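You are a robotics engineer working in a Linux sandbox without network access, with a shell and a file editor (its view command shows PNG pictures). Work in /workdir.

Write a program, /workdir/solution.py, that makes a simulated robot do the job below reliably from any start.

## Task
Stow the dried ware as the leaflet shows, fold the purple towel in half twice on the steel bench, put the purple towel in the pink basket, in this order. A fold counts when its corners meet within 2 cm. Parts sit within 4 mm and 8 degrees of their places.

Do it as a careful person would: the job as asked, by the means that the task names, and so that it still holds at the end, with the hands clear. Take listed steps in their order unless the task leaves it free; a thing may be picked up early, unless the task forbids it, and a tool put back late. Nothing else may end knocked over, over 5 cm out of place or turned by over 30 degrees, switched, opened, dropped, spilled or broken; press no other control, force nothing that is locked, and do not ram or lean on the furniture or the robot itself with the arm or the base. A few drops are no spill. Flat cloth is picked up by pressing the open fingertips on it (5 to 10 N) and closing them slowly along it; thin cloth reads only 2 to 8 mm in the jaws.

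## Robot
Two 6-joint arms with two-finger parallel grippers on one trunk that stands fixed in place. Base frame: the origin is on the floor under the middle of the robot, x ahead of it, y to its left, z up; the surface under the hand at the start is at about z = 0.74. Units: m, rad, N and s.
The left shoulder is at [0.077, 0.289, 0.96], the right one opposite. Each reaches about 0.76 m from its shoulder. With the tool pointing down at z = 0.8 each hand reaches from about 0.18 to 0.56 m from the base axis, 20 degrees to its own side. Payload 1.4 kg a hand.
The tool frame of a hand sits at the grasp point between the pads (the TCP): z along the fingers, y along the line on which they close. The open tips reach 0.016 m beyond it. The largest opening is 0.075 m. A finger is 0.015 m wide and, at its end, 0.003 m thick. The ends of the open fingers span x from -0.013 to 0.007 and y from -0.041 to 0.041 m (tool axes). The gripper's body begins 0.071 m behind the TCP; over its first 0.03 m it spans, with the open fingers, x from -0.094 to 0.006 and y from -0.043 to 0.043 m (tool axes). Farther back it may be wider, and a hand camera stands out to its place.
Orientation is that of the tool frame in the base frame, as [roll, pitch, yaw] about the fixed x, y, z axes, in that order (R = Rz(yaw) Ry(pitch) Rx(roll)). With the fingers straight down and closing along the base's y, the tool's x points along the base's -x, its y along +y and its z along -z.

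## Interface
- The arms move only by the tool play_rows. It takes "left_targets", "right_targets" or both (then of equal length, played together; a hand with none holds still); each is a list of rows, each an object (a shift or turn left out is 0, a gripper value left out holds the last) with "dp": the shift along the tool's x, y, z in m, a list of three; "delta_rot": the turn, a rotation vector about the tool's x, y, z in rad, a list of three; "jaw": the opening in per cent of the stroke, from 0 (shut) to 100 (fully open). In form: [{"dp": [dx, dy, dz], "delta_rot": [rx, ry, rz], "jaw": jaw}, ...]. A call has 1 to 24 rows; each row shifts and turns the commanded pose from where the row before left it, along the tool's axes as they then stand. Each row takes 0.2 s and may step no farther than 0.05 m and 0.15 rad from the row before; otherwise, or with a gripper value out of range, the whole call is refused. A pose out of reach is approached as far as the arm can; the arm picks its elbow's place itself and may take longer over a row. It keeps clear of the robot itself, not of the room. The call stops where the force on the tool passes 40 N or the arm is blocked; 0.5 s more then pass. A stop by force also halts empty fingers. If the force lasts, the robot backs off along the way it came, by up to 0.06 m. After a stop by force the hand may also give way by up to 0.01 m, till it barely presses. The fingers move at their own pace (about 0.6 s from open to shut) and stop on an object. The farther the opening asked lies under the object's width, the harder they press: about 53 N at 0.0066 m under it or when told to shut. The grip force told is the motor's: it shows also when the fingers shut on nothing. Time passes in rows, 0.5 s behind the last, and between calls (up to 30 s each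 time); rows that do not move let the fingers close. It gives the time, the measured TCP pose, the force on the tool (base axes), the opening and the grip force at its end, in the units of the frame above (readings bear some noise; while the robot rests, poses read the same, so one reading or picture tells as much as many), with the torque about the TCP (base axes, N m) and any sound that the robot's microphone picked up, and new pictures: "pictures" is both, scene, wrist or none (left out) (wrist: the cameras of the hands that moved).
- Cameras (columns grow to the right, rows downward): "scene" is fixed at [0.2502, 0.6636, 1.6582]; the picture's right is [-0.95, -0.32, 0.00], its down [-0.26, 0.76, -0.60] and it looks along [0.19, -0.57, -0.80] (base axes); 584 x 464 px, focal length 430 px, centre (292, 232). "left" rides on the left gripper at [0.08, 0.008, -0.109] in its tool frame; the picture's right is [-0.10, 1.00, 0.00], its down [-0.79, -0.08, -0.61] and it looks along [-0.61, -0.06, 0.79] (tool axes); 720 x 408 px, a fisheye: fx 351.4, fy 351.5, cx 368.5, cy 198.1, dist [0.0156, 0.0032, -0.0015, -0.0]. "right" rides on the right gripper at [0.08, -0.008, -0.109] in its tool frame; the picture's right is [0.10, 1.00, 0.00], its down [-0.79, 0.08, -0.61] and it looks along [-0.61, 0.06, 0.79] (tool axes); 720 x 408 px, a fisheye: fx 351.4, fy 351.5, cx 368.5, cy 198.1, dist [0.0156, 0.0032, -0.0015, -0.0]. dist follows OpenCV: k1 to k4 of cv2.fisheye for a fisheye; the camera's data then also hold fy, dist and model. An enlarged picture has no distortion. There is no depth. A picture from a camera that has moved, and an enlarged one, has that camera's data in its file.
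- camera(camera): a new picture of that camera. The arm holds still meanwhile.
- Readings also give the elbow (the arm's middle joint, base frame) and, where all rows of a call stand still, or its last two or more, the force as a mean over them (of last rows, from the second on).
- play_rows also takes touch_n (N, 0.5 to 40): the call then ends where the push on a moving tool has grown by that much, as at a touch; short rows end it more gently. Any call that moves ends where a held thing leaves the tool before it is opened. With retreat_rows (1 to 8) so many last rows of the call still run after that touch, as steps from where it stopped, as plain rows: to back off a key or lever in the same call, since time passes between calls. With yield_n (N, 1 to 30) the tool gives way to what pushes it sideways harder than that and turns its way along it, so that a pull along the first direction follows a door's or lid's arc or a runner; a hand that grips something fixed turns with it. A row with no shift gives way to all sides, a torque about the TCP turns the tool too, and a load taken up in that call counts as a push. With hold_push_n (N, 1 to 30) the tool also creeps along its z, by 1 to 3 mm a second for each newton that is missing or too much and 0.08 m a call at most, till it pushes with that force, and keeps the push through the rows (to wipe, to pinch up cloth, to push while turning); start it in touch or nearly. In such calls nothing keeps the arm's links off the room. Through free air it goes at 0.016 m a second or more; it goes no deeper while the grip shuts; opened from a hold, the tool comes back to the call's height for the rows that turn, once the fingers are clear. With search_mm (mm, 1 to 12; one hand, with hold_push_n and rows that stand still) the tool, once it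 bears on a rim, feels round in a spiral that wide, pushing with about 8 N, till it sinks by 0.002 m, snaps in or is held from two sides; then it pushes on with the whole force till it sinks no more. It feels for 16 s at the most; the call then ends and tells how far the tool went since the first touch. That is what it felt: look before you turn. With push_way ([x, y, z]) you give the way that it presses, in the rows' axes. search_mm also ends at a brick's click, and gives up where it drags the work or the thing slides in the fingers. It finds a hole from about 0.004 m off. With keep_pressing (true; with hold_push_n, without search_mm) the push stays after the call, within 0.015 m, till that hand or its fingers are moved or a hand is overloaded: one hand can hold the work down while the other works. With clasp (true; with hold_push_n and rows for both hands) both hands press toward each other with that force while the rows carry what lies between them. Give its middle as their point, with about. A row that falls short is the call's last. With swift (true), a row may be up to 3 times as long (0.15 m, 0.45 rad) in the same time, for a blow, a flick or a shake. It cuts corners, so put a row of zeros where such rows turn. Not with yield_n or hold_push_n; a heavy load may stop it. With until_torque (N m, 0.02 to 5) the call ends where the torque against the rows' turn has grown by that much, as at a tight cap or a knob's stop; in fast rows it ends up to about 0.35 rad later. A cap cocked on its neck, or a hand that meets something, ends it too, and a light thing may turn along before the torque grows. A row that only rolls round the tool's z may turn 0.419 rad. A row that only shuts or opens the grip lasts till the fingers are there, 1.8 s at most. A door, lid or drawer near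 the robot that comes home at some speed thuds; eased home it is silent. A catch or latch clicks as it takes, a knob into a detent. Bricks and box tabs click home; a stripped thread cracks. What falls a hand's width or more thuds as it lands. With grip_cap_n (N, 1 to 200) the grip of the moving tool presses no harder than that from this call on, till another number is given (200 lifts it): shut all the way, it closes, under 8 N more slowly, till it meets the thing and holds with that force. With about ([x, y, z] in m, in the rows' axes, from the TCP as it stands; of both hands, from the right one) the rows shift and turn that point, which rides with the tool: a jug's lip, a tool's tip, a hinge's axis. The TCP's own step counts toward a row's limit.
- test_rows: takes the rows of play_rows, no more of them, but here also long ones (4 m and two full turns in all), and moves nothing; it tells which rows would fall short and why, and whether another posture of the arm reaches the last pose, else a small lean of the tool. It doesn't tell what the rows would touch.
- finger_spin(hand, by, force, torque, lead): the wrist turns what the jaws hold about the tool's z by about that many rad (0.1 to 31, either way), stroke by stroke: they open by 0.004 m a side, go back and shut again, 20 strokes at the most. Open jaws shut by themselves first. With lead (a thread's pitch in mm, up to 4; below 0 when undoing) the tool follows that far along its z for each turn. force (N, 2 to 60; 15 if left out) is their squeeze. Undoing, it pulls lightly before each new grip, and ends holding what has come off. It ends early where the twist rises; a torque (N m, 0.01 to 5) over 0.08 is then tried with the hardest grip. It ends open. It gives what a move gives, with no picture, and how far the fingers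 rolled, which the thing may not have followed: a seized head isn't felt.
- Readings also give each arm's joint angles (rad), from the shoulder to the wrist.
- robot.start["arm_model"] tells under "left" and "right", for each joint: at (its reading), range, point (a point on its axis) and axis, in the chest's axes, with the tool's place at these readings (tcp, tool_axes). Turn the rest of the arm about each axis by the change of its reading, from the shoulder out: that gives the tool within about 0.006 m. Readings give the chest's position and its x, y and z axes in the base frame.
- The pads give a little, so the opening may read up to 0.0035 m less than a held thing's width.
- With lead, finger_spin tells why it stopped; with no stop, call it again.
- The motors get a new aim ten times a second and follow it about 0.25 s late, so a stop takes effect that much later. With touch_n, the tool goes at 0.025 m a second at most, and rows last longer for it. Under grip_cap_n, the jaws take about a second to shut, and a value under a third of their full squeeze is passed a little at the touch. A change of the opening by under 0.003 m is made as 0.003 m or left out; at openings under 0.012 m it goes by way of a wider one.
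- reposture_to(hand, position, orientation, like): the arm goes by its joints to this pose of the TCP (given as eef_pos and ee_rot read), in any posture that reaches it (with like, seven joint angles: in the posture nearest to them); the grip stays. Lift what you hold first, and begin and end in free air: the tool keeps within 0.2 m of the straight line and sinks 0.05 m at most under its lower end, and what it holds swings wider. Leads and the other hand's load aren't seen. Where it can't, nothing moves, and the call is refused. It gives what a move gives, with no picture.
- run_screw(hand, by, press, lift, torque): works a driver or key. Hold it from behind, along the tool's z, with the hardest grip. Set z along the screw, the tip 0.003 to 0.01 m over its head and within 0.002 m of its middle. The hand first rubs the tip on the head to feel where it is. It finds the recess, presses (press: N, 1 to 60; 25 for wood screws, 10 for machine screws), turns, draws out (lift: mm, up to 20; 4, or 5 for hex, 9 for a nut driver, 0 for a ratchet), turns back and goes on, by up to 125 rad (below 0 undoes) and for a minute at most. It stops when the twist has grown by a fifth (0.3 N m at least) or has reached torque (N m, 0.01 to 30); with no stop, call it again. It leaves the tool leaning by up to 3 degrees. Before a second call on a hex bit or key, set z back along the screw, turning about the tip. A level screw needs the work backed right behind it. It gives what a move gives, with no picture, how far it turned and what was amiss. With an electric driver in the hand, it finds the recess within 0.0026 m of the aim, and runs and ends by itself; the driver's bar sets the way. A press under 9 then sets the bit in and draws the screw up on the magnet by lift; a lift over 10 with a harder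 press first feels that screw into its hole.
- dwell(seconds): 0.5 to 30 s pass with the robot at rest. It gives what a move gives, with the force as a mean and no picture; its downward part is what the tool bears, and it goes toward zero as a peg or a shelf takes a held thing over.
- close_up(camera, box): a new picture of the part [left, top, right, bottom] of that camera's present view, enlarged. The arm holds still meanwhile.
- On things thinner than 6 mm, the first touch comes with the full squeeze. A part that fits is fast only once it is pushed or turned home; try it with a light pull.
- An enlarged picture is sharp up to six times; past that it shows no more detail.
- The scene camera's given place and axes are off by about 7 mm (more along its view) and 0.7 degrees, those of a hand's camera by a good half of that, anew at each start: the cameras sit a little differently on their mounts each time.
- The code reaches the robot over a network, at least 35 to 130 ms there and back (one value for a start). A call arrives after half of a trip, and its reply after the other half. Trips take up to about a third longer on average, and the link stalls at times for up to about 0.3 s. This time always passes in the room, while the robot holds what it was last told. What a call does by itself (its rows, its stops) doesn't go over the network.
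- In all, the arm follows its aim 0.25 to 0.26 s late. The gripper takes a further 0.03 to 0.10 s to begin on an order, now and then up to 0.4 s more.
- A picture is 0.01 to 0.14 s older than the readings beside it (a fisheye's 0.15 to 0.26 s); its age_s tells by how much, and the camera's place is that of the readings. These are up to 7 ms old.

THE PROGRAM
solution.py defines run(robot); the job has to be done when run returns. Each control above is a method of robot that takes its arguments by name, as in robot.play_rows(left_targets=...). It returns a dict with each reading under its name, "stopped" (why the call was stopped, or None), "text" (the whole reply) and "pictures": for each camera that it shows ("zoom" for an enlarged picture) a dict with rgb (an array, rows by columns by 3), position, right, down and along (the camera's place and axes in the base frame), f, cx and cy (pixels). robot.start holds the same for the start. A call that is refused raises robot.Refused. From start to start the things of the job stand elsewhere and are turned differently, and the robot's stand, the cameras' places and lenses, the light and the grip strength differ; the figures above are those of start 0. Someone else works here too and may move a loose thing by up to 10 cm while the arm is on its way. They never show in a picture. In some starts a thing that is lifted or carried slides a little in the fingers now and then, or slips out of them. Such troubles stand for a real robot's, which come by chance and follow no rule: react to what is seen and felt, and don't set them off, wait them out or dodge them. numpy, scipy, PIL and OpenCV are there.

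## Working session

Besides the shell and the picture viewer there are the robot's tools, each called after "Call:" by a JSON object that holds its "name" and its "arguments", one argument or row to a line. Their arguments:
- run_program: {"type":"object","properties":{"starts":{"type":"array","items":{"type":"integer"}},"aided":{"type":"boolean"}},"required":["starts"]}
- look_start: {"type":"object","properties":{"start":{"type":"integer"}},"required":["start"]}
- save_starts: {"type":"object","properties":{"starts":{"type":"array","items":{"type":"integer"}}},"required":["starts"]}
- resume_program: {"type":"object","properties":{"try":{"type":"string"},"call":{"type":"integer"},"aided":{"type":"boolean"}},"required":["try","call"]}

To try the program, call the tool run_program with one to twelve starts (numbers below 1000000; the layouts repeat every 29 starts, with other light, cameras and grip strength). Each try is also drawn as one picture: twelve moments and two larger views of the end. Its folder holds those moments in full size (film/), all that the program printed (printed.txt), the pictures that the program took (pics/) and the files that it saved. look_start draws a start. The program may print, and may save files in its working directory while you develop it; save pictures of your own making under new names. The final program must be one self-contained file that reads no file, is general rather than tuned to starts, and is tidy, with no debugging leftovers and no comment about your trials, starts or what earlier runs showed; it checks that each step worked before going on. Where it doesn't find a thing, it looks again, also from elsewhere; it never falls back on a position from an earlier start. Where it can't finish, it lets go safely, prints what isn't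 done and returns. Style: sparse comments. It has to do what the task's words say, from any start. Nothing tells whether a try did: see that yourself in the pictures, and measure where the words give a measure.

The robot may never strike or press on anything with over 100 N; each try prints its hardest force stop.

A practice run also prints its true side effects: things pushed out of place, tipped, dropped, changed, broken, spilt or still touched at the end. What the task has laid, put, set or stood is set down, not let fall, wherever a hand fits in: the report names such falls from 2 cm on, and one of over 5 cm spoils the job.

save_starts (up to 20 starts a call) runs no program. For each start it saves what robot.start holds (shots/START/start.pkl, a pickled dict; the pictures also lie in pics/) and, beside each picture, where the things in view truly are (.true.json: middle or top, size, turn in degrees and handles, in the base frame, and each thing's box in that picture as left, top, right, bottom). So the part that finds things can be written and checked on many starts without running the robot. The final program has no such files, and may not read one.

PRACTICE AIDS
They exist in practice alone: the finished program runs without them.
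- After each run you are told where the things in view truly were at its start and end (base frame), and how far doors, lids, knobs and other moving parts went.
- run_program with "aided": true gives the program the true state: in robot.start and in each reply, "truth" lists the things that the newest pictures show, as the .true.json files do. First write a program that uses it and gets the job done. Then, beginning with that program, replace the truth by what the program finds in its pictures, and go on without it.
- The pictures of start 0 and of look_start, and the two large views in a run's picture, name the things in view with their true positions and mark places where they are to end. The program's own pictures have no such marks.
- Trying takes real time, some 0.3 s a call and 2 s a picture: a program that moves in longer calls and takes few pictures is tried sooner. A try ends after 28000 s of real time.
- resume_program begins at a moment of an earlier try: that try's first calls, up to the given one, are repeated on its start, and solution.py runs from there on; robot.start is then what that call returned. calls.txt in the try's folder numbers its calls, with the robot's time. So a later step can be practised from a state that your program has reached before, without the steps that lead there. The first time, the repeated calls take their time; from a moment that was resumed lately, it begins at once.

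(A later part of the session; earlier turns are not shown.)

```bash
cd /workdir && cat src/a_core.py src/b_arm.py src/h_main.py
```

```text
"""Stows the ware on its stand, folds the towel twice and puts it in the basket."""
from contextlib import suppress
from itertools import product

import cv2
import numpy as np
from scipy import ndimage
from scipy.spatial.transform import Rotation

BENCH = 0.74
TIP = 0.016
OPEN = 0.075
BOWLS, LADLES = 6, 3
UP = np.array([0.0, 0.0, 1.0])


class GiveUp(Exception):
    """A step cannot be finished."""


    """An attempt went wrong; it may work after a new look."""


class OutOfReach(Again):
    """An arm cannot take a pose."""


def vec(*a):
    return np.array(a, float)


def at(p, z):
    return vec(p[0], p[1], z)


def unit(v):
    v = np.asarray(v, float)
    return v / (np.linalg.norm(v, axis=-1, keepdims=True) + 1e-12)


def dist(a, b):
    return float(np.hypot(a[0] - b[0], a[1] - b[1]))


def heading(deg):
    return vec(np.cos(np.radians(deg)), np.sin(np.radians(deg)), 0)


def bearing(v):
    return float(np.degrees(np.arctan2(v[1], v[0])))


def wrap(deg):
    return (deg + 180) % 360 - 180


def turn(v):
    return cv2.Rodrigues(np.asarray(v, float).reshape(3, 1))[0]


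def turn_of(R):
    return Rotation.from_matrix(R).as_rotvec()


def about(axis, deg):
    return turn(unit(axis) * np.radians(deg))


def tool(az=0.0, tilt=0.0, roll=0.0):
    """Tool axes: fingers leaning by tilt from straight down toward az, then rolled."""
    return about(UP, az) @ about((0, 1, 0), -tilt) @ about(UP, roll) @ np.diag([-1.0, 1.0, -1.0])


class Chain:
    """An arm's geometry; angles are the six real joints."""

    AXIS_AT = np.array([[0.06, 0, 0], [0.08, 0, 0], [0.08, 0, 0.264],
                        [0.325, 0, 0.324], [0.399, 0, 0.324], [0.434, 0, 0.324]])
    TCP_AT = vec(0.5653, 0, 0.28)
    TCP_AXES = np.array([[0, 0, 1.0], [0, 1, 0], [-1, 0, 0]])
    ZERO = vec(0, 0, np.pi / 2, 0, np.pi / 2, 0)
    MASSES = ((1.3, vec(0.08, 0, 0.13)), (0.9, vec(0.2, 0, 0.315)), (0.45, vec(0.38, 0, 0.35)),
              (0.4, vec(0.42, 0, 0.325)), (0.7, vec(0.49, 0, 0.31)))

    def __init__(self, side, start):
        self.sign = s = 1 if side == "left" else -1
        self.origin = np.round(start["chest position"], 3) + vec(0, 0.3 * s, 0)
        self.axes = np.array([[0, 0, -s], [0, 1, 0], [0, 1, 0], [0, 1, 0], [0, 0, s], [-s, 0, 0]], float)
        self.range = np.delete(np.array(start["arm_model"][side]["range"]), 2, axis=0)

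    def frames(self, q):
        R, t, out = np.eye(3), self.origin, []
        for point, axis, angle in zip(self.AXIS_AT, self.axes, q - self.ZERO):
            r = turn(axis * angle)
            t, R = t + R @ (point - r @ point), R @ r
            out.append((t, R))
        return out

    def pose(self, q):
        t, R = self.frames(q)[-1]
        return t + R @ self.TCP_AT, R @ self.TCP_AXES

    def load(self, q, burden=0.0):
        """Torque of the arm's weight and a mass in its hand at each joint."""
        frames, torque = self.frames(q), np.zeros(6)
        mass, moment = burden, burden * (frames[5][0] + frames[5][1] @ self.TCP_AT)
        for i in range(5, 0, -1):
            (t, R), (m, centre) = frames[i], self.MASSES[i - 1]
            mass, moment = mass + m, moment + m * (t + R @ centre)
            lever, axis = moment - mass * (t + R @ self.AXIS_AT[i]), R @ self.axes[i]
            torque[i] = 9.81 * (axis[1] * lever[0] - axis[0] * lever[1])
        return torque

    def solve(self, p, R):
        """Joint angles for a pose, and how far (rad) the elbow is from straight; below 0: out of reach."""
        w = p - 0.1663 * R[:, 2] - 0.044 * R[:, 0] - self.origin - self.AXIS_AT[0]
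        az = np.arctan2(w[1], w[0])
        out, side = vec(np.cos(az), np.sin(az), 0), vec(-np.sin(az), np.cos(az), 0)
        z = R[:, 2]
        yaw, pitch = np.arcsin(np.clip(z @ side, -1, 1)), np.arctan2(-z[2], z @ out)
        r, h = w @ out - 0.074 * np.cos(pitch) - 0.02, w[2] + 0.074 * np.sin(pitch)
        a, b, d = 0.264, 0.2522, np.hypot(r, h)
        shoulder = np.pi / 2 - np.arctan2(h, r) - np.arccos(np.clip((a * a + d * d - b * b) / (2 * a * d), -1, 1))
        elbow = np.pi + 0.2402 - np.arccos(np.clip((a * a + b * b - d * d) / (2 * a * b), -1, 1))
        x0 = -(out * np.sin(pitch) + UP * np.cos(pitch))
        roll = np.arctan2(R[:, 0] @ np.cross(z, x0), R[:, 0] @ x0)
        q = vec(-self.sign * az, shoulder, elbow, pitch - shoulder - elbow + np.pi / 2,
                np.pi / 2 + self.sign * yaw, -self.sign * roll)
        return q, 12 * (a + b - d)


class Camera:
    """A picture with the place and axes (right, down, along) it was taken from."""

    def __init__(self, data, p=None, R=None):
        self.data, self.rgb = data, data["rgb"]
        self.p = np.array(data["position"], float) if p is None else p
        if R is None:
            u, _, v = np.linalg.svd(np.c_[data["right"], data["down"], data["along"]])
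            R = u @ v
        self.R = R
        self.f = vec(data["f"], data.get("fy", data["f"]))
        self.centre = vec(data["cx"], data["cy"])
        self.dist = data.get("dist")
        self.size = vec(*self.rgb.shape[1::-1])
        self.room = np.ones(self.rgb.shape[:2], np.float32)

    def _bend(self, t):
        k, t2 = self.dist, t * t
        return t * (1 + t2 * (k[0] + t2 * (k[1] + t2 * (k[2] + t2 * k[3]))))

    def project(self, points):
        d = (np.asarray(points, float) - self.p) @ self.R
        if self.dist is None:
            return self.centre + self.f * d[..., :2] / np.maximum(d[..., 2:], 1e-4)
        r = np.hypot(d[..., :1], d[..., 1:2]) + 1e-12
        return self.centre + self.f * d[..., :2] / r * self._bend(np.arctan2(r, d[..., 2:]))

    def rays(self, pixels):
        m = (np.asarray(pixels, float) - self.centre) / self.f
        if self.dist is None:
            return unit(np.concatenate([m, np.ones_like(m[..., :1])], -1)) @ self.R.T
        t = r = np.hypot(m[..., :1], m[..., 1:]) + 1e-12
        for _ in range(6):
            t = t + r - self._bend(t)
        return np.concatenate([m / r * np.sin(t), np.cos(t)], -1) @ self.R.T

    def on_level(self, pixels, z):
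        d = self.rays(pixels)
        return self.p + d * ((z - self.p[2]) / np.minimum(d[..., 2:], -1e-3))

    def sees(self, pixels, margin=3):
        return np.all((pixels > margin) & (pixels < self.size - margin), axis=-1)


def sample(image, pixels):
    flat = np.asarray(pixels, np.float32).reshape(-1, 2)
    grid = np.r_[flat, np.zeros((-len(flat) % 512 or 512, 2), np.float32)].reshape(-1, 512, 2) - 0.5
    out = cv2.remap(image, grid[..., 0], grid[..., 1], cv2.INTER_LINEAR, borderMode=cv2.BORDER_REPLICATE)
    return out.reshape((-1,) + image.shape[2:])[:len(flat)].reshape(np.shape(pixels)[:-1] + image.shape[2:])


class Arm:
    """One arm. All poses given to it and read from it are true ones, by its calibration."""

    # Joint offsets, shift and lean of the foot, shift and turn of the camera on its mount, sag per N m.
    MEAN = np.radians(np.r_[0, -0.4, np.zeros(8), -0.7, np.zeros(6), 0.075, 0.14, 0.45])
    SPREAD = np.r_[[0.01, 0.017, 0.017, 0.05, 0.04, 0.06], [0.015] * 3, [0.005] * 2, [0.004] * 3, [0.005] * 3,
                   np.radians([0.03, 0.06, 0.2])]
    GIVE = sorted(product(range(0, 50, 2), range(-15, 16, 5)), key=lambda give: give[0] + 2.1 * abs(give[1]))

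    def __init__(self, robot, side):
        self.robot, self.side = robot, side
        self.chain = Chain(side, robot.start)
        self.sign = self.chain.sign
        self.foot = self.chain.origin + Chain.AXIS_AT[0]
        self.x, self.mean, self.spread = self.MEAN.copy(), self.MEAN, self.SPREAD
        self.slack = np.zeros(6)
        self.burden = 0.0
        self.reply = robot.start
        self.aim = self.read_pose()
        cam = Camera(robot.start["pictures"][side])
        self.mount = self.aim[1].T @ (cam.p - self.aim[0]), self.aim[1].T @ cam.R

    def read_pose(self):
        return (np.array(self.reply[self.side + "_eef_pos"], float),
                Rotation.from_euler("xyz", self.reply[self.side + "_ee_rot"]).as_matrix())

    @property
    def q(self):
        return np.delete(np.array(self.reply[self.side + "_joint angles"], float), 2)

    @property
    def gap(self):
        return self.reply[self.side + "_finger_gap"]

    @property
    def pose(self):
        return self.true_pose(self.q)

    @property
    def p(self):
        return self.pose[0]

    @property
    def R(self):
        return self.pose[1]

    def bent(self, load, slack):
        return self.x[:6] + np.r_[0, self.x[17:20], 0, 0] * load + slack

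    def lean(self):
        return turn(np.r_[self.x[9:11], 0])

    def placed(self, p, R):
        """From the chain's frame to the room."""
        lean = self.lean()
        return self.foot + self.x[6:9] + (p - self.foot) @ lean.T, lean @ R

    def true_pose(self, q):
        return self.placed(*self.chain.pose(q + self.bent(self.chain.load(q, self.burden), self.slack)))

    def camera_in_hand(self):
        return self.mount[0] + self.x[11:14], turn(self.x[14:17]) @ self.mount[1]

    def solve(self, p, R):
        """Motor angles for a true pose, and the room (rad) left to the limits."""
        lean = self.lean()
        q, stretch = self.chain.solve(self.foot + (p - self.foot - self.x[6:9]) @ lean, lean.T @ R)
        q = q - self.bent(self.chain.load(q, self.burden), self.slack)
        return q, min((q - self.chain.range[:, 0]).min(), (self.chain.range[:, 1] - q).min(), stretch)

    def spare(self, p, R):
        return self.solve(p, R)[1]

    def goal(self):
        """The true pose that the present command stands for."""
        return self.true_pose(self.chain.solve(*self.aim)[0])

    def azimuth(self, p):
        return bearing(np.asarray(p, float)[:2] - self.foot[:2])

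    def leaned(self, p, R, spare=0.03):
        """The pose, leaned outward and rolled no more than its reach needs."""
        axis = np.cross(heading(self.azimuth(p)), UP)
        for lean, roll in self.GIVE:
            axes = about(axis, lean) @ R @ about(UP, roll)
            if self.spare(p, axes) > spare:
                return p, axes
        raise OutOfReach(f"the {self.side} hand cannot reach {np.round(p, 3)}")

    def midway(self, a, b):
        """The pose halfway between two, turned the way round that the wrist can go."""
        return (a[0] + b[0]) / 2, self.true_pose((self.solve(*a)[0] + self.solve(*b)[0]) / 2)[1]

    def row_to(self, aim, jaw=None):
        (p0, R0), (p1, R1) = self.aim, aim
        self.aim = aim
        row = {"dp": (R0.T @ (p1 - p0)).tolist(), "delta_rot": turn_of(R0.T @ R1).tolist()}
        if jaw is not None:
            row["jaw"] = float(np.clip(jaw / OPEN * 100, 0, 100))
        return row


def steps_between(a, b, step, angle):
    return max(1, int(np.ceil(max(np.linalg.norm(b[0] - a[0]) / step,
                                  np.linalg.norm(turn_of(a[1].T @ b[1])) / angle) - 1e-6)))


def blend(a, b, t):
    return a[0] + (b[0] - a[0]) * t, a[1] @ turn(turn_of(a[1].T @ b[1]) * t)


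class Robot:
    """Both arms; plays paths of true poses."""

    def __init__(self, robot):
        self.robot = robot
        self.left, self.right = self.arms = Arm(robot, "left"), Arm(robot, "right")
        self.reply = robot.start

    def take(self, reply):
        self.reply = self.left.reply = self.right.reply = reply
        return reply

    def play(self, rows, **options):
        """rows: {arm: list}. Tells whether it ended at a touch that was asked for; other stops raise Again."""
        count = len(next(iter(rows.values())))
        size = int(np.ceil(count / np.ceil(count / 24)))
        for i in range(0, count, size):
            try:
                reply = self.take(self.robot.play_rows(
                    **{arm.side + "_targets": r[i:i + size] for arm, r in rows.items()}, **options))
                stopped = reply["stopped"] or ("out of reach" if "hand out of reach" in reply["text"] else None)
            except self.robot.Refused as why:
                stopped = f"refused: {why}"
            if stopped:
                for arm in rows:
                    arm.aim = arm.read_pose()
                if "as much as was asked" in stopped:
                    return True
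                raise (OutOfReach if "reach" in stopped else Again)(stopped)
        for arm in rows:
            if "hold_push_n" in options or np.linalg.norm(arm.read_pose()[0] - arm.aim[0]) > 0.02:
                arm.aim = arm.read_pose()
        return False

    def aims(self, paths, step, angle):
        """Commands along paths {arm: [(p, R), ...]} of equal length; R None keeps the axes."""
        now, aims = {arm: arm.goal() for arm in paths}, []
        for legs in zip(*paths.values()):
            to = {arm: (np.asarray(p, float), now[arm][1] if R is None else R) for arm, (p, R) in zip(paths, legs)}
            stages = [to]
            if any(np.linalg.norm(turn_of(now[arm][1].T @ to[arm][1])) > 1.6 for arm in paths):
                stages = [{arm: arm.midway(now[arm], to[arm]) for arm in paths}, to]
            for to in stages:
                n = max(steps_between(now[arm], to[arm], step, angle) for arm in paths)
                aims += [{arm: arm.chain.pose(arm.solve(*arm.leaned(*blend(now[arm], to[arm], (i + 1) / n)))[0])
                          for arm in paths} for i in range(n)]
                now = to
        return aims

    def move(self, paths, step=0.035, angle=0.12, jaw=None, rest=0, **options):
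        rows = {arm: [] for arm in paths}
        for aims in self.aims(paths, step, angle):
            n = max(steps_between(arm.aim, aim, 0.049, 0.147) for arm, aim in aims.items())
            for arm, aim in aims.items():
                rows[arm] += [arm.row_to(blend(arm.aim, aim, 1 / (n - i)), jaw) for i in range(n)]
        for arm in paths:
            rows[arm] += [{}] * rest
        return self.play(rows, **options)

    def go(self, arm, p, R=None, **options):
        return self.move({arm: [(p, R)]}, **options)

    def shift(self, arm, by, **options):
        return self.go(arm, arm.goal()[0] + by, **options)

    def trim(self, arm, p, R, within=0.001, tries=3):
        """Corrects the command till the soft joints have brought the hand to a pose."""
        for _ in range(tries):
            (at_p, at_R), (aim_p, aim_R) = arm.pose, arm.goal()
            if np.linalg.norm(p - at_p) < within and np.linalg.norm(turn_of(R @ at_R.T)) < 0.02:
                break
            self.go(arm, aim_p + p - at_p, R @ at_R.T @ aim_R, step=0.01, rest=1)

    def grip(self, arms, gap, rows=1, by=0 * UP, **options):
        """Brings the jaws to a gap, in so many even rows, while the hands shift by a little."""
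        return self.play({arm: [arm.row_to((arm.aim[0] + arm.aim[1] @ arm.R.T @ by / rows, arm.aim[1]), g)
                                for g in np.linspace(arm.gap, gap, rows + 1)[1:]] for arm in arms}, **options)

    def anchor(self, arms):
        """Pressing shifts the robot's own command by an unknown amount; in free air, this sets it anew."""
        for arm in arms:
            with suppress(self.robot.Refused):
                self.take(self.robot.reposture_to(
                    hand=arm.side, position=arm.aim[0].tolist(), like=self.reply[arm.side + "_joint angles"],
                    orientation=Rotation.from_matrix(arm.aim[1]).as_euler("xyz").tolist()))

    def dwell(self, seconds=0.5):
        return self.take(self.robot.dwell(seconds=seconds))


STEPS = (("stacking the basins and bowls", Stacking), ("hanging the ladles", Hanging),
         ("folding the towel and putting it in the basket", Folding))


def surveyed(body):
    for swing in (0, 12, -12):
        with suppress(Again):
            room = Room(body)
            room.survey(swing)
            return room
    raise GiveUp("the stand and the ware were not found")


def clear_hands(room):
    job = Job(room)
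    for arm in sorted(room.body.arms, key=lambda arm: arm.p[2]):
        if arm.p[2] < 0.86:
            job.withdraw(arm)
        with suppress(Again):
            job.park(arm, jaw=OPEN)


def run(robot):
    body, room, steps = Robot(robot), None, list(STEPS)
    try:
        room = surveyed(body)
        while steps:
            steps[0][1](room).run()
            steps.pop(0)
        print("Done: the ware is stowed, and the towel lies folded in the basket.")
    except (GiveUp, Again) as why:
        print(f"Stopped, because {why}. Not done: {'; '.join(name for name, _ in steps)}.")
    if room:
        clear_hands(room)
```

```bash
cd /workdir && cat src/g_shape.py && sed -n 1,260p src/g_towel.py
```

```text
SIDE = 0.275
AHEAD, ASIDE = vec(1, 0, 0), vec(0, 1, 0)


def straight(points):
    """The middle of some points, the direction from the first to the last, and how far they stray from that line."""
    middle = points.mean(0)
    way = np.linalg.svd(points - middle, full_matrices=False)[2][0]
    return middle, way * np.sign(way @ (points[-1] - points[0])), np.abs(np.cross(points - middle, way)[:, 2]).max()


def crossing(a, way_a, b, way_b):
    return a + way_a * np.cross(b - a, way_b)[2] / (np.cross(way_a, way_b)[2] + 1e-12)


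class Corner:
    """A corner of an outline, with the edges that leave it clockwise and anticlockwise."""

    def __init__(self, shape, index):
        (a, self.back, stray_a), (b, self.forth, stray_b) = (
            straight(shape.outline.take(index + s * np.arange(5, 29), 0, mode="wrap")) for s in (-1, 1))
        self.index, self.p = index, crossing(a, self.back, b, self.forth)
        self.angle = np.degrees(np.arccos(np.clip(self.back @ self.forth, -1, 1)))
        self.blunt = np.linalg.norm(shape.outline - self.p, axis=1).min()
        self.stray = max(stray_a, stray_b)
        self.raised = (np.linalg.norm(shape.disputed - self.p, axis=1) < 0.025).sum() * Shape.CELL ** 2 / 0.05
        self.doubt = abs(self.angle - 90) / 40 + (self.blunt + self.stray + self.raised) / 0.012


class Shape:
    """The patch of a colour on a level: what some pictures show in that colour, and none in another."""

    CELL, HALF = 0.001, 300

    def __init__(self, views, around, colour=purple, z=BENCH + 0.003):
        self.origin = at(around, z) - self.HALF * self.CELL * vec(1, 1, 0)
        cells = self.places(np.dstack(np.indices((2 * self.HALF,) * 2)))
        yes, no = np.zeros((2, *cells.shape[:2]), bool)
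        for view in views:
            u = view.project(cells)
            seen = view.sees(u) & (sample(view.room, u) > 0)
            coloured = sample(colour(view.rgb).astype(np.float32), u) > 0.5
            yes, no = yes | (seen & coloured), no | (seen & ~coloured)
        patch = cv2.morphologyEx((yes & ~no).astype(np.uint8), cv2.MORPH_CLOSE, np.ones((3, 3)))
        outline = max(cv2.findContours(patch, cv2.RETR_EXTERNAL, cv2.CHAIN_APPROX_NONE)[0], key=cv2.contourArea, default=None)
        self.area = 0.0 if outline is None else cv2.contourArea(outline) * self.CELL ** 2
        if self.area < 0.001:
            raise Again("it is not in view")
        filled = cv2.drawContours(np.zeros_like(patch), [outline], 0, 1, -1)
        self.middle = self.places(np.argwhere(filled).mean(0))
        self.disputed = self.places(np.argwhere(yes & no & (filled == 0)))
        outline = ndimage.gaussian_filter1d(outline[:, 0, ::-1].astype(float), 1.5, axis=0, mode="wrap")
        length = np.r_[0, np.linalg.norm(np.diff(outline, axis=0), axis=1).cumsum()]
        outline = np.c_[[np.interp(np.arange(0, length[-1]), length, v) for v in outline.T]].T
        self.sure = ndimage.maximum_filter(no, 5)[tuple(outline.round().astype(int).T)]
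        self.outline = self.places(outline)

    def places(self, cells):
        return self.origin + self.CELL * cells @ np.eye(3)[:2]

    def corners(self):
        """The outline's outward corners, anticlockwise."""
        before, after = (unit(np.roll(self.outline, 22 * s, 0) - np.roll(self.outline, 3 * s, 0)) for s in (1, -1))
        bend = np.arctan2(np.cross(after, before)[:, 2], -(before * after).sum(1))
        peaks = (bend > 0.8) & (bend == ndimage.maximum_filter1d(bend, 31, mode="wrap"))
        peaks &= ndimage.minimum_filter1d(self.sure, 45, mode="wrap")
        return [Corner(self, i) for i in np.flatnonzero(peaks)]

    def box(self):
        """The middle, axes and sides (the longer first) of the least rectangle around it."""
        middle, sides, angle = cv2.minAreaRect(self.outline[:, :2].astype(np.float32))
        return at(middle, BENCH), about(UP, angle + 90 * (sides[0] < sides[1])), np.sort(sides)[::-1]


CORNER_GAP, LAYER, WIDTH = 0.035, 0.0013, 0.272
NUDGED = vec(0.004, 0.008, 0.0005, 1e-5, 1e-5, 0.03)
HANG, BASKET, BASKET_RIM, BASKET_FLOOR = 0.295, 0.2, BENCH + 0.032, BENCH + 0.004
# How far the towel's left end should stand out over the tray's rim: when spread, and after the second fold.
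OVER, FREE = 0.008, 0.014
# By the number of layers: how far from the corner they are clamped, the overhang that this needs, and the finger's reach under them.
CLAMPS = {2: (0.062, (0.006, 0.019), 0.015), 4: (0.045, (0.007, 0.02), 0.028)}
# The hem's way over the first fold: ahead of its end, above it, and the fingers' tilt.
ARC = ((-0.108, 0.076, 0), (-0.062, 0.07, 3), (-0.025, 0.049, 6), (-0.003, 0.027, 8), (0.009, 0.011, 10), (0.017, 0, 10))


def tips(p, R):
    """The hand's pose that has the lower edge of the fingertips at p."""
    return p - R @ vec(np.clip(-0.025 * R[2, 0], -0.004, 0.004), 0, TIP), R


def rolled(roll, facing=-90):
    """Tool axes: the fingers, one over the other, point toward facing and a little to its left."""
    return about(UP, facing + 90) @ about(AHEAD, -roll) @ tool(0, 18)


def trunk_gap(p, R):
    return hand_points(p, R, 0.03)[1][:, 0].min() - 0.185


def awkward(arm, p, R):
    """How ill a place of the fingertips suits an arm: above 3 it cannot be taken."""
    pose = tips(p, R)
    spare = arm.spare(*pose)
    return max(0, 0.3 - spare) + 9 * (spare < 0.08) - 150 * min(0, trunk_gap(*pose))


class Pinch:
    """A pinch across the hem, by a corner; the hem runs along, the side edge inward."""

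    def __init__(self, arm, corner, inward, along, swing, lean):
        along = unit(along + np.cross(inward, UP) * np.sign(np.cross(inward, UP) @ along))
        inward = unit(inward - along * (inward @ along))
        self.arm, self.swing, self.lean = arm, swing, lean
        self.p, self.R = at(corner, BENCH + 0.002) + 0.0125 * inward + 0.014 * along, tool(bearing(along) + swing, lean)
        # Where on the cloth the inner finger takes hold.
        inner = self.p - corner + about(UP, swing) @ inward * CORNER_GAP / 2
        self.depth, self.margin = inner @ inward, inner @ along
        self.cost = awkward(arm, self.p, self.R) + (swing / 35) ** 2 + abs(lean - 12) / 50

    def hung(self, middle):
        """The fingertips' place and axes that hold the hem taut about a middle."""
        sign = self.arm.sign
        return middle + (SIDE / 2 - self.margin - 0.001) * sign * ASIDE, tool(np.clip(self.swing, -10, 10) - 90 * sign, 15)


class Hem:
    """Two neighbouring corners; the left hand is for the first."""

    def __init__(self, shape, first, second):
        self.shape, self.corners = shape, (first, second)
        self.middle, chord = (first.p + second.p) / 2, first.p - second.p
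        self.yaw = wrap(bearing(chord) - 90)
        length = (second.index - first.index) % len(shape.outline) * Shape.CELL
        self.doubt = (first.doubt + second.doubt + abs(length - SIDE) / 0.03 + abs(self.yaw) / 150
                      + 9 * (not 0.15 < np.linalg.norm(chord) < SIDE + 0.012))

    def pinches(self, arms, middle=None, spin=0.0, leans=(12, 2, 22)):
        """The best pinch for each hand, as the hem lies or after a slide."""
        R, middle = about(UP, spin), self.middle if middle is None else middle
        return [min((Pinch(arm, middle + R @ (c.p - self.middle), *(R @ e for e in (c.back, c.forth)[::arm.sign]), swing, lean)
                     for swing in range(-20, 21, 10) for lean in leans), key=lambda pinch: pinch.cost)
                for arm, c in zip(arms, self.corners)]


class Cloth(Job):
    """Looking at cloth, and pinching, carrying and sliding it."""

    def __init__(self, room):
        super().__init__(room)
        self.tray = max(room.all_of(TRAY), key=lambda tray: tray.p[1])
        self.far = min(room.stand.p[0] - 0.125, 0.48)
        self.lane = self.rim + OVER + 0.009 - SIDE / 2
        self.last_seen = at(np.median(room.cloth, axis=0) if len(room.cloth) else (self.far - 0.15, self.lane), BENCH)

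    @property
    def rim(self):
        """Where the tray's rim runs beside the towel."""
        return self.tray.point(self.far - 0.12 - self.tray.p[0], -0.155, 0)[1]

    def replace_tray(self, shift=0 * UP):
        """The tray is light: where a finger has pushed it, later pictures have to find its place anew."""
        things, old = self.room.things, self.tray
        self.tray = things[things.index(old)] = Thing(TRAY, old.p + shift, old.R, NUDGED)

    def overlook(self, place):
        """Both hands look at a place, from its two sides."""
        paths = {}
        for arm in self.body.arms:
            p = vec(np.clip(place[0] + 0.04, 0.3, self.far - 0.03), np.clip(place[1], -0.3, 0.15) + 0.2 * arm.sign, 0.96)
            paths[arm] = [arm.leaned(at(arm.p, max(arm.p[2], 0.9)), arm.R), arm.leaned(p, tool(-45 * arm.sign), 0.1)]
        self.body.move({arm: path[:1] for arm, path in paths.items()})
        self.body.move({arm: path[1:] for arm, path in paths.items()}, jaw=0, rest=3)
        return [self.room.look(arm) for arm in self.body.arms]

    def see(self):
        """The towel's whole outline."""
        sweep = [vec(x, self.lane + y, BENCH) for y in (0, 0.25, -0.25) for x in (0.3, self.far)]
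        for place in [self.last_seen, *sweep]:
            views = []
            with suppress(Again):
                for again in range(3):
                    views += self.overlook(place)
                    shape = Shape(views, place)
                    whole = shape.sure.mean() > 0.97
                    if whole and (again or dist(shape.middle, place) < 0.06):
                        self.last_seen = shape.middle
                        keep('see', self, views, shape)
                        return shape
                    place = shape.middle if whole else shape.outline[~shape.sure].mean(0)
        raise GiveUp("the towel was not found")

    def corner_near(self, views, p, within, z=0.003):
        """The corner at a place, from the first picture that shows it clearly."""
        found = []
        for view in views:
            with suppress(Again):
                shape = Shape([view], p, z=BENCH + z)
                keep('corner', self, [view], shape)
                found += sorted((c for c in shape.corners() if dist(c.p, p) < within), key=lambda c: dist(c.p, p) + 0.005 * c.doubt)[:1]
            if found and found[-1].doubt < 0.8:
                break
        if not found:
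            raise Again("a corner is not where it should be")
        return min(found, key=lambda c: c.doubt)

    def sighted(self, views, p):
        """A raised corner, where the pictures' rays to it meet."""
        rays = [unit(self.corner_near([view], p, 0.04, 0.01).p - view.p) for view in views]
        across = [np.eye(3) - np.outer(ray, ray) for ray in rays]
        return np.linalg.solve(sum(across), sum(M @ view.p for M, view in zip(across, views)))

    def hover(self, places, gap):
        """places: {arm: (fingertips' place, axes)}. Brings the open hands near them, and looks."""
        poses = {arm: tips(p + 0.03 * UP - 0.04 * R[:, 2], R) for arm, (p, R) in places.items()}
        self.body.move({arm: [(at(p, 0.86), R), (p, R)] for arm, (p, R) in poses.items()}, jaw=gap, rest=3)
        return [self.room.look(arm) for arm in places]

    def press(self, places, thick, push):
        """Sets the open fingertips on the cloth; gives the options that keep them pressed."""
        body, poses = self.body, {arm: tips(p + (0.012 + thick) * UP, R) for arm, (p, R) in places.items()}
        body.move({arm: [pose] for arm, pose in poses.items()}, step=0.02, rest=1)
        for arm, pose in poses.items():
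            body.trim(arm, *pose, 0.0015, 1)
        body.move({arm: [(arm.goal()[0] - (0.012 + 0.7 * thick) * UP, None)] for arm in poses}, step=0.005)
        options = {"hold_push_n": push, "push_way": unit(sum(-R[2] for _, R in places.values())).tolist()}
        body.play({arm: [{}] * 4 for arm in poses}, **options)
        return options

    def pinch(self, places, thick=0.0, push=6, drift=0 * UP):
        """Presses, and closes the fingers slowly along the cloth; the hand follows by drift per metre of gap."""
        options = self.press(places, thick, push)
        for _ in range(4):
            gap = max(arm.gap for arm in places)
            with suppress(Again):
                self.body.grip(list(places), 0, int(gap / 0.004) + 1, drift * gap, **options)
                break
        tlog('pinched', self.body.reply, self.room)

    def slide_jaws(self, arm, gap, still, **options):
        """Brings the jaws to a gap; the finger that lies toward still keeps its place."""
        side = arm.R[:, 1] * np.sign(arm.R[:, 1] @ still)
        for _ in range(3):
            with suppress(Again):
                change = arm.gap - gap
                return self.body.grip([arm], gap, int(abs(change) / 0.004) + 1, side * change / 2, **options)

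    def clamp(self, corner, edge, layers, skew=0.0):
        """The left hand takes all layers flat between its fingers, where they stand out over the tray's rim. Its lower finger
        gets deeper under them by pushing the rim ahead. Gives the place of the fingertips on the cloth."""
        body, arm, (inset, _, bite) = self.body, self.body.left, CLAMPS[layers]
        here, wide = vec(corner[0] - inset, self.rim, BENCH), 0.04 + 0.005 * layers
        push = np.clip(self.rim + bite - edge, 0.001 * (layers - 2), 0.004 * layers - 0.0005)

        def pose(out, z, gap=wide, roll=64):
            """By the place of the lower fingertip."""
            R = rolled(roll, skew - 90)
            return here + vec(0, out, z) - R @ vec(0.002, gap / 2 + 0.002, TIP), R

        self.park(body.right)
        self.travel(arm, *pose(0.055, 0.03), 0.88, jaw=wide, rest=3)
        self.room.look(arm)
        here[1], out = self.rim, 0.0095 - push
        rel('before', here, self, AHEAD, ASIDE, 'ABCD'); trayerr(self)
        body.go(arm, *pose(0.035, 0.0072), step=0.01, rest=1)
        body.trim(arm, *pose(0.035, 0.0062), 0.001, 1)
        body.shift(arm, (out - 0.035) * ASIDE, step=0.004, rest=1)
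        body.trim(arm, *pose(out, 0.0062), 0.002, 1)
        self.replace_tray(min(0, (arm.p - pose(0.006, 0)[0])[1]) * ASIDE)
        log('   REL in', ((arm.p - pose(0, 0)[0]) * 1e3).round(1), arm.force); trayerr(self)
        body.go(arm, *pose(out, 0.015), step=0.003)
        stages = np.linspace((out, 0.015, wide, 64), (out - 0.006, 0.015, 0, 52), 13)[1:]
        with suppress(Again):
            body.play({arm: [arm.row_to(arm.chain.pose(arm.solve(*pose(*stage))[0]), stage[2]) for stage in stages] + [{}]})
        rel('shut', here, self, AHEAD, ASIDE, 'ABCD'); log('   REL gap %.1f' % (1e3 * arm.gap), ((arm.p + TIP * arm.R[:, 2] - here) * 1e3).round(1))
        if arm.gap < (layers - 0.5) * LAYER:
            self.slip_off(arm, ASIDE)
            raise Again("not all layers are in the fingers")
        return arm.p + TIP * arm.R[:, 2]

    def slip_off(self, arm, way):
        """Opens, and draws the lower finger out from under the cloth."""
        self.slide_jaws(arm, 0.028, -UP)
        self.body.shift(arm, 0.02 * way + 0.002 * UP, step=0.005)
        self.body.shift(arm, 0.04 * UP - 0.04 * arm.R[:, 2], step=0.014)

    def held_at(self, arm, p, R):
        """The pose with the fingertips at p, leaned no more than reach and trunk need."""
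        poses = (tips(p, about(ASIDE, tilt) @ R) for tilt in range(0, 41, 4))
        pose = next((pose for pose in poses if trunk_gap(*pose) > 0), tips(p, R))
        for _ in range(2):
            pose = tips(p, arm.leaned(*pose, 0.07)[1])
        return pose

    def carry(self, paths, exact=False, **options):
        """paths: {arm: [(fingertips' place, axes), ...]}."""
        paths = {arm: [self.held_at(arm, *pose) for pose in path] for arm, path in paths.items()}
        self.body.move(paths, **{"step": 0.02, "jaw": 0, "rest": 1, **options})
        if exact: tlog('  carried', self.body.reply, self.room)
        if min(arm.gap for arm in paths) < 0.0008:
            raise Again("the towel is not in the fingers")
        for arm in paths if exact else ():
            self.body.trim(arm, *paths[arm][-1], 0.002, 1)

    def let_go(self, arms, gap, by, sweep=0 * UP):
        """Opens while the hands shift, so that the held edge has room to fall, and lifts them."""
        self.body.grip(arms, gap, 8, by)
        tlog('  opened', self.body.reply, self.room)
        self.body.move({arm: [(arm.goal()[0] + sweep + 0.003 * UP, None), (arm.goal()[0] + sweep + 0.05 * UP, None)]
                        for arm in arms}, step=0.01)
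        self.body.anchor(arms)

    def slide(self, start, end, spin):
        """Presses the open fingertips on the towel, and moves and turns it on the bench."""
        start, end = at(start, BENCH + 0.003), at(end, BENCH + 0.003)
        cost, arm, facing, lean = min(
            ((awkward(arm, start, tool(facing, lean)) + awkward(arm, end, tool(facing + spin, lean)) + lean / 100, arm, facing, lean)
             for arm in self.body.arms for facing in range(-135, 136, 15) for lean in (0, 12, 24)), key=lambda way: way[0])
        log('slide', start, end, spin, cost, arm.side, facing, lean)
        if cost > 3:
            raise Again("the towel is out of reach")
        self.park(self.other(arm))
        self.travel(arm, *tips(start + 0.07 * UP, tool(facing, lean)), jaw=OPEN)
        options = self.press({arm: (start, tool(facing, lean))}, 0.0, 5)
        tlog('  pressed', self.body.reply, self.room)
        goal = arm.p + tips(end, tool(facing + spin, lean))[0] - tips(start, tool(facing, lean))[0]
        for _ in range(2):
            if dist(goal, arm.p) > 0.0015:
                self.body.go(arm, arm.goal()[0] + at(goal - arm.p, 0), tool(facing + spin, lean), step=0.008, angle=0.06, rest=2, **options)
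            log('   slid', ((arm.p - goal) * 1e3).round(1)[:2])
        self.body.shift(arm, 0.07 * UP, step=0.015)
        self.body.anchor([arm])
        self.last_seen = end
```

```bash
cd /workdir && sed -n 260,500p src/g_towel.py; cat e11.py; cat t3.sh
```

```text
        self.last_seen = end


class Folding(Cloth):
    """Spreads and folds the towel, and puts it in the basket."""

    def hem_of(self, shape):
        corners = [c for c in shape.corners() if c.doubt < 1.5]
        hem = min((Hem(shape, a, b) for a, b in product(corners, corners) if a is not b), key=lambda h: h.doubt, default=None)
        log('   hems', sorted(round(float(Hem(shape, a, b).doubt), 2) for a, b in product(corners, corners) if a is not b)[:3])
        return hem if hem and hem.doubt < 4 else None

    def arrange(self, hem):
        """Slides the towel to where both hands can take its hem."""
        places = [(vec(x, self.lane + y, BENCH), spin) for x in (0.3, 0.32) for y in (-0.03, 0, 0.03)
                  for spin in np.arange(-30, 31, 10) - hem.yaw]
        middle, spin = min(places, key=lambda o: sum(p.cost for p in hem.pinches(self.body.arms, *o, (12,)))
                           + 2 * dist(o[0], hem.middle) + abs(o[1]) / 200)
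        end = middle + about(UP, spin) @ (hem.shape.middle - hem.middle)
        self.slide(hem.shape.middle, end, np.clip(spin, -90, 90))

    def lay_half(self, pinches, aside=0.0, step=0.02):
        """Hangs the towel free, and lays its lower half down."""
        tops = {p.arm: p.hung(vec(self.far, self.lane + aside, BENCH + HANG)) for p in pinches}
        self.carry({arm: [(top - 0.04 * AHEAD, R), (top, R)] for arm, (top, R) in tops.items()}, step=0.025, rest=5)
        self.carry({arm: [(at(top, BENCH + 0.006) + vec(-(0.252 + 0.005 * (arm.sign > 0)) * np.sin(t), 0, 0.25 * np.cos(t)), R)
                          for t in np.radians([8, 22, 36, 50, 64])] for arm, (top, R) in tops.items()}, step=step, rest=3)

    def lay_out(self, pinches):
        """Lifts the towel by its hem and lays half of it down, its left edge over the rim; gives the two corners that lie."""
        tops, flat = [p.hung(vec(self.far, self.lane, BENCH + HANG)) for p in pinches], True
        self.carry({p.arm: [(p.p + 0.01 * UP, p.R), (p.p + 0.03 * UP, p.R)] for p in pinches}, step=0.01)
        self.body.anchor(self.body.arms)
        self.carry({p.arm: [(p.p + vec(0.03, 0, 0.07), p.R), (at((p.p + top) / 2, 0.93), blend((top, p.R), (top, R), 0.5)[1])]
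                    for p, (top, R) in zip(pinches, tops)}, step=0.025, rest=0)
        for attempt in range(8):
            if not flat:
                # A corner that has caught on the rim keeps its crease till it has lain flat, beside the rim or beyond it.
                self.lay_half(pinches, (0.026, -0.028)[attempt % 2])
            self.lay_half(pinches, step=0.02 if flat else 0.045)
            views, middle = [self.room.snap(arm) for arm in self.body.arms], vec(self.far - 0.06, self.lane, BENCH)
            flat = False
            with suppress(Again):
                right = self.corner_near(views[::-1], middle - WIDTH / 2 * ASIDE, 0.06)
                short = self.rim + OVER - WIDTH - right.p[1]
                log('   far', right.p, round(right.doubt, 2), 'short %.0f' % (short * 1e3))
                rel('far', vec(0, self.rim, 0), self, AHEAD, ASIDE, 'AB')
                self.lane += (0.8 if attempt == 0 else 0.6) * short
                left = self.sighted(views, right.p + WIDTH * ASIDE)
                log('   REL seen', ((np.array([right.p, left]) - (0, self.rim, BENCH)) * 1e3).round().ravel(), 'len %.0f' % (1e3 * dist(left, right.p)))
                flat = right.doubt < 1.3 and abs(dist(left, right.p) - WIDTH) < 0.009
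                if flat and abs(short) < 0.0035 + 0.001 * attempt:
                    return at(left, BENCH), at(right.p, BENCH)
        raise Again("the towel does not lie flat")

    def first_fold(self, hem):
        """Tells whether it folded the towel, or had to slide it first."""
        arms, pinches = self.body.arms, hem.pinches(self.body.arms)
        log('   pinches', [(p.swing, p.lean, round(float(p.cost), 2)) for p in pinches])
        if max(p.cost for p in pinches) > 0.8:
            self.arrange(hem)
            return False
        views = self.hover({p.arm: (p.p, p.R) for p in pinches}, CORNER_GAP)
        for view, corner in zip(views, hem.corners):
            seen = self.corner_near([view], corner.p, 0.012).p
            log('   hover', ((seen - corner.p) * 1e3).round(1))
            corner.p = (corner.p + seen) / 2
        pinches = hem.pinches(arms)
        self.pinch({p.arm: (p.p, p.R) for p in pinches})
        if max(arm.gap for arm in arms) > 3 * LAYER:
            raise Again("too much cloth is in the fingers")
        self.fold_over(pinches, self.lay_out(pinches))
        return True

    def fold_over(self, pinches, ends):
        """Lays the hem on the two corners that lie; the left one lies higher, on the rim."""
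        arms, side = self.body.arms, unit(ends[0] - ends[1])
        way, paths = np.cross(side, UP), {}
        for p, end, height, short in zip(pinches, ends, (0.023, 0.014), (0.018, 0.01)):
            end = at(end, BENCH + height) - (p.depth + short) * way + (0.0045 - p.margin * p.arm.sign) * side
            paths[p.arm] = [(end + x * way + z * UP, about(side, -tilt) @ p.arm.R) for x, z, tilt in ARC]
        self.carry(paths)
        # The inner fingers pin the cloth while the hem unfolds.
        options = self.press({arm: (path[-1][0] - 0.012 * UP, path[-1][1]) for arm, path in paths.items()}, 0.002, 4)
        tlog('  pressed', self.body.reply, self.room)
        self.body.grip(arms, 0.045, 10, 0.021 * way, **options)
        self.body.play({arm: [{}] * 2 for arm in arms}, **options)
        tlog('  opened', self.body.reply, self.room)
        self.body.move({arm: [(arm.goal()[0] + 0.05 * UP, None)] for arm in arms}, step=0.01)
        self.body.anchor(arms)
        self.last_seen = (ends[0] + ends[1]) / 2 - SIDE / 4 * way

    def edges(self, view, *xs):
        """How far the towel's left end stands out at some places, by a picture from over the rim, where height does not mislead."""
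        shape = Shape([view], vec(xs[0], self.rim, BENCH), z=BENCH + 0.016)
        keep('edge', self, [view], shape)
        strips = [shape.outline[(abs(shape.outline[:, 0] - x) < 0.01) & shape.sure, 1] for x in xs]
        if not all(map(len, strips)):
            raise Again("the towel's end is not seen")
        rel('true', vec(0, self.rim, 0), self, AHEAD, ASIDE, 'ABCD'); trayerr(self)
        out = [y[y > y.max() - 0.006].mean() for y in strips]
        log('   REL edge', ((np.array(out) - self.rim) * 1e3).round(1), (np.array(xs) * 1e3).round())
        return out

    def clampable(self, shape, layers):
        """The left end's far corner, its edge where it is clamped, and its skew, if it stands out over the rim by the right
        amount; else slides it so."""
        arm, (_, axes, _), (inset, (least, most), _) = self.body.left, shape.box(), CLAMPS[layers]
        skew = wrap(2 * bearing(axes[:, 0]) - 180) / 2 * (layers == 2)
        x = shape.outline[shape.outline[:, 1] > shape.outline[:, 1].max() - 0.06, 0].max()
        if abs(skew) > 30 or abs(shape.outline[:, 1].max() - self.rim) > 0.12:
            raise GiveUp("the folded towel is out of place")
        self.travel(arm, vec(x - 0.085, self.rim + 0.008, 0.9), tool(), jaw=OPEN, rest=3)
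        view = self.room.snap(arm)
        self.room.refit([view], self.tray, (16, 10, 6, 3))
        corner, edge = self.edges(self.room.take_in(view), x - 0.02, x - inset)
        if least < edge - self.rim < most and abs(skew) < 6:
            return vec(x, corner, BENCH), edge, skew
        short, pivot = self.rim + (least + most) / 2 - edge, vec(x - inset, edge, BENCH)
        # The cloth lags behind the fingers.
        short += -0.007 if short < 0 else 0.001 if layers == 2 else 0.006
        self.slide(shape.middle, pivot + short * ASIDE + about(UP, -skew) @ (shape.middle - pivot), -skew)

    def second_fold(self, corner, edge, skew):
        """The left hand hangs the strip by its left end, lays the other end over the rim, and folds it back."""
        arm, held = self.body.left, self.clamp(corner, edge, 2, skew)
        here, reach = vec(held[0], self.rim, BENCH), edge - held[1] - 0.201
        path = lambda origin, *stages: {arm: [(origin + vec(0, y, z), rolled(roll)) for y, z, roll in stages]}
        self.carry(path(here, (-0.005, 0.05, 50), (-0.03, 0.15, 40)), rest=0)
        for _ in range(4):
            self.carry(path(here, (-0.03, HANG, 30)), rest=0)
            self.carry(path(here, (0.085, HANG, 30)), step=0.015, rest=6)
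            rel('hung', here, self, AHEAD, ASIDE, 'ABCD')
            self.carry(path(here, (0.05, 0.255, 28), (-0.015, 0.225, 26), (-0.075, 0.19, 24), (-0.125, 0.14, 22), (reach, 0.1, 20)),
                       True, step=0.015)
            rel('laid', here, self, AHEAD, ASIDE, 'ABCD')
            self.carry(path(here, (-0.1, 0.115, 25), (-0.05, 0.1, 35)), step=0.014, rest=3)
            view = self.room.snap(arm)
            self.room.refit([view], self.tray, (16, 10, 6, 3))
            target, middle = self.edges(view, corner[0] - 0.015, corner[0] - 0.035)
            if 0.003 < middle - self.rim < 0.03:
                break
            reach += 0.5 * (self.rim + FREE - middle)
        end = vec(held[0] + 0.006, target - 0.8 * (corner[1] - held[1]), BENCH + 0.023)
        log('   REL depth %.1f %.1f' % ((corner[1] - held[1]) * 1e3, (edge - held[1]) * 1e3))
        self.carry(path(end, (-0.03, 0.05, 50), (0, 0.022, 55), (0, 0, 55)), True, step=0.012)
        rel('tips', arm.p + TIP * arm.R[:, 2], self, AHEAD, ASIDE, 'ABCD')
        self.slip_off(arm, ASIDE)
        self.last_seen = end - SIDE / 4 * ASIDE

    def folds_in(self, shape, made):
        """How many of the folds that were made the outline bears out."""
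        _, _, (long, short) = shape.box()
        log('   box', shape.box()[0], round(bearing(shape.box()[1][:, 0])), '%.0f %.0f' % (long * 1e3, short * 1e3), 'fill %.3f' % (shape.area / long / short))
        if shape.area < 0.8 * long * short or short < 0.11:
            return 0
        return 2 if made == 2 and long < 0.175 else 1 if made and abs(long - SIDE) < 0.022 and short < 0.158 else 0

    def find_basket(self):
        """The basket's middle, the heading of its sides, and the pictures that show it."""
        arm = self.body.left
        for x, y in product((0.03, -0.15), (0.22, 0.05, 0.35)):
            place, views = self.room.stand.point(x, y, BASKET_RIM - BENCH), []
            with suppress(Again):
                for aside in (0, 15, -15):
                    views += filter(None, [self.view_of(arm, place, aside, 0.4)])
                    shape = Shape(views, place, pink, BASKET_RIM)
                    place, axes, sides = shape.box()
                    keep('basket', self, views, shape)
                    log('   basket', place, bearing(axes[:, 0]), sides, shape.sure.mean())
                    if shape.sure.mean() > 0.8 and sides[1] > 0.18:
                        # The near wall's outside widens the outline; the far rim is true.
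                        facing = (bearing(axes[:, 0]) + 45) % 90 - 45
                        return place + heading(facing) * (((shape.outline - place) @ heading(facing)).max() - BASKET / 2), facing, views
        raise GiveUp("the basket was not found")

    def stow(self, corner, edge, basket, facing):
        """Takes the folded towel by its open end, and lays it in the basket with the spine trailing."""
        arm, way = self.body.left, heading(facing)
        log('CYC before', own(self, -90))
        held = self.clamp(corner, edge, 4)
        self.carry({arm: [(held + vec(0, y, z), rolled(52)) for y, z in ((-0.01, 0.04), (-0.04, 0.11), (-0.04, 0.17))]}, step=0.015, rest=0)
        log('CYC up    ', own(self, -90), arm.gap)
        origin = at(basket + (SIDE / 4 - CLAMPS[4][0]) * np.cross(UP, way), BASKET_FLOOR)
        path = lambda *stages: {arm: [(origin + x * way + z * UP, rolled(roll, facing)) for x, z, roll in stages]}
        self.carry(path((-0.2, 0.185, 50)), step=0.025, angle=0.09, rest=3)
        keep('staged', self, [self.room.snap(arm)], None)
        self.carry(path((0.05, 0.185, 50)), step=0.025, rest=4)
        keep('staged', self, [self.room.snap(arm)], None)
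        self.carry(path((0.05, 0.135, 50), (0.03, 0.1, 50), (-0.005, 0.055, 46), (-0.033, 0.022, 42), (-0.04, 0.011, 42)), True, step=0.01)
        rel('down', basket, self, way, np.cross(UP, way), 'ABCD')
        self.slip_off(arm, -0.8 * way)
        rel('left', basket, self, way, np.cross(UP, way), 'ABCD')
        log('CYC after ', own(self, facing))

    def check_basket(self):
        """Makes sure that the towel lies folded within the basket."""
        basket, facing, views = self.find_basket()
        shape = Shape(views, basket, z=BENCH + 0.02)
        keep('final', self, views, shape)
        log('   FINAL', shape.box()[2], np.abs((shape.outline - basket) @ about(UP, facing))[:, :2].max(0))
        if np.abs((shape.outline - basket) @ about(UP, facing))[:, :2].max() > BASKET / 2 - 0.006 or shape.box()[2][0] > 0.17:
            raise GiveUp("the towel does not lie folded within the basket")

    def put_down(self):
        """After a mishap: lowers what is in the fingers, and lets go."""
        arms = [arm for arm in self.body.arms if 0.0008 < arm.gap < 0.015]
        for arm in self.body.arms:
            arm.aim = arm.read_pose()
        if arms:
            with suppress(Again):
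                self.carry({arm: [(vec(max(arm.p[0] - 0.7 * (arm.p[2] - BENCH), 0.26), arm.p[1], BENCH + 0.012), arm.R)] for arm in arms})
        with suppress(Again):
            self.let_go([arm for arm in self.body.arms if arm.p[2] < 0.9] or self.body.arms, 0.04, 0.003 * UP)

    def run(self):
        folds = 0
        for _ in range(16):
            try:
                shape = self.see()
                folds = self.folds_in(shape, folds)
                if folds == 2:
                    if end := self.clampable(shape, 4):
                        self.stow(*end[:2], *self.find_basket()[:2])
                        return self.check_basket()
                elif folds == 1:
                    if end := self.clampable(shape, 2):
                        self.second_fold(*end)
                        folds = 2
                elif hem := self.hem_of(shape):
                    folds = self.first_fold(hem)
                else:
                    self.slide(shape.middle, vec(self.far - 0.13, self.lane - 0.02, BENCH), 30)
            except Again as why:
                log('   AGAIN', why)
                self.put_down()
        raise GiveUp("the towel could not be folded")
real_run=run
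def staged(cls,tag):
  class S(cls):
    def run(s):
      r=s.room.robot
      for c in r.calls: tru(c[2]); towel(c[2],s.room)
      s.room.sxy=STANDXY[0]
      if tag=='1': report(s.room)
      else: s.body.dwell(); checkpoint('room'+tag,r,s.room)
      try: super().run()
      except Exception as e: log('END',tag,repr(e),s.body.reply['time_s']); raise
      log('DONE'+tag,tru(r.last,9) if tag=='1' else htru(r.last),s.body.reply['time_s'],'wall %.0f'%(time.time()-T0))
  return S
T0=time.time()
STEPS=[(n,staged(c,str(i+1))) for i,(n,c) in enumerate(STEPS)]
def run(robot):
  robot=Tape(robot)
  try: real_run(robot)
  finally: log('wall %.0f cpu %.0f'%(time.time()-T0,time.process_time())); robot.save(); pickle.dump(SHOTS,open('shots.pkl','wb'))
#!/bin/bash
n=${1:-$(ls runs | tail -1 | cut -c1-3)}
for d in runs/${n}_*; do echo "== ${d:5}"; grep -E "${2:-DONE|END|AGAIN|STOP|CYC (bef|aft)|FINAL|^wall}" $d/log.txt | grep -v "held thing\|as much as was" | sed -e 's/^ *//' -e 's/GAPS //' -e 's/REL //' -e 's/CYC //' | cut -c1-${3:-190}; done; date
```

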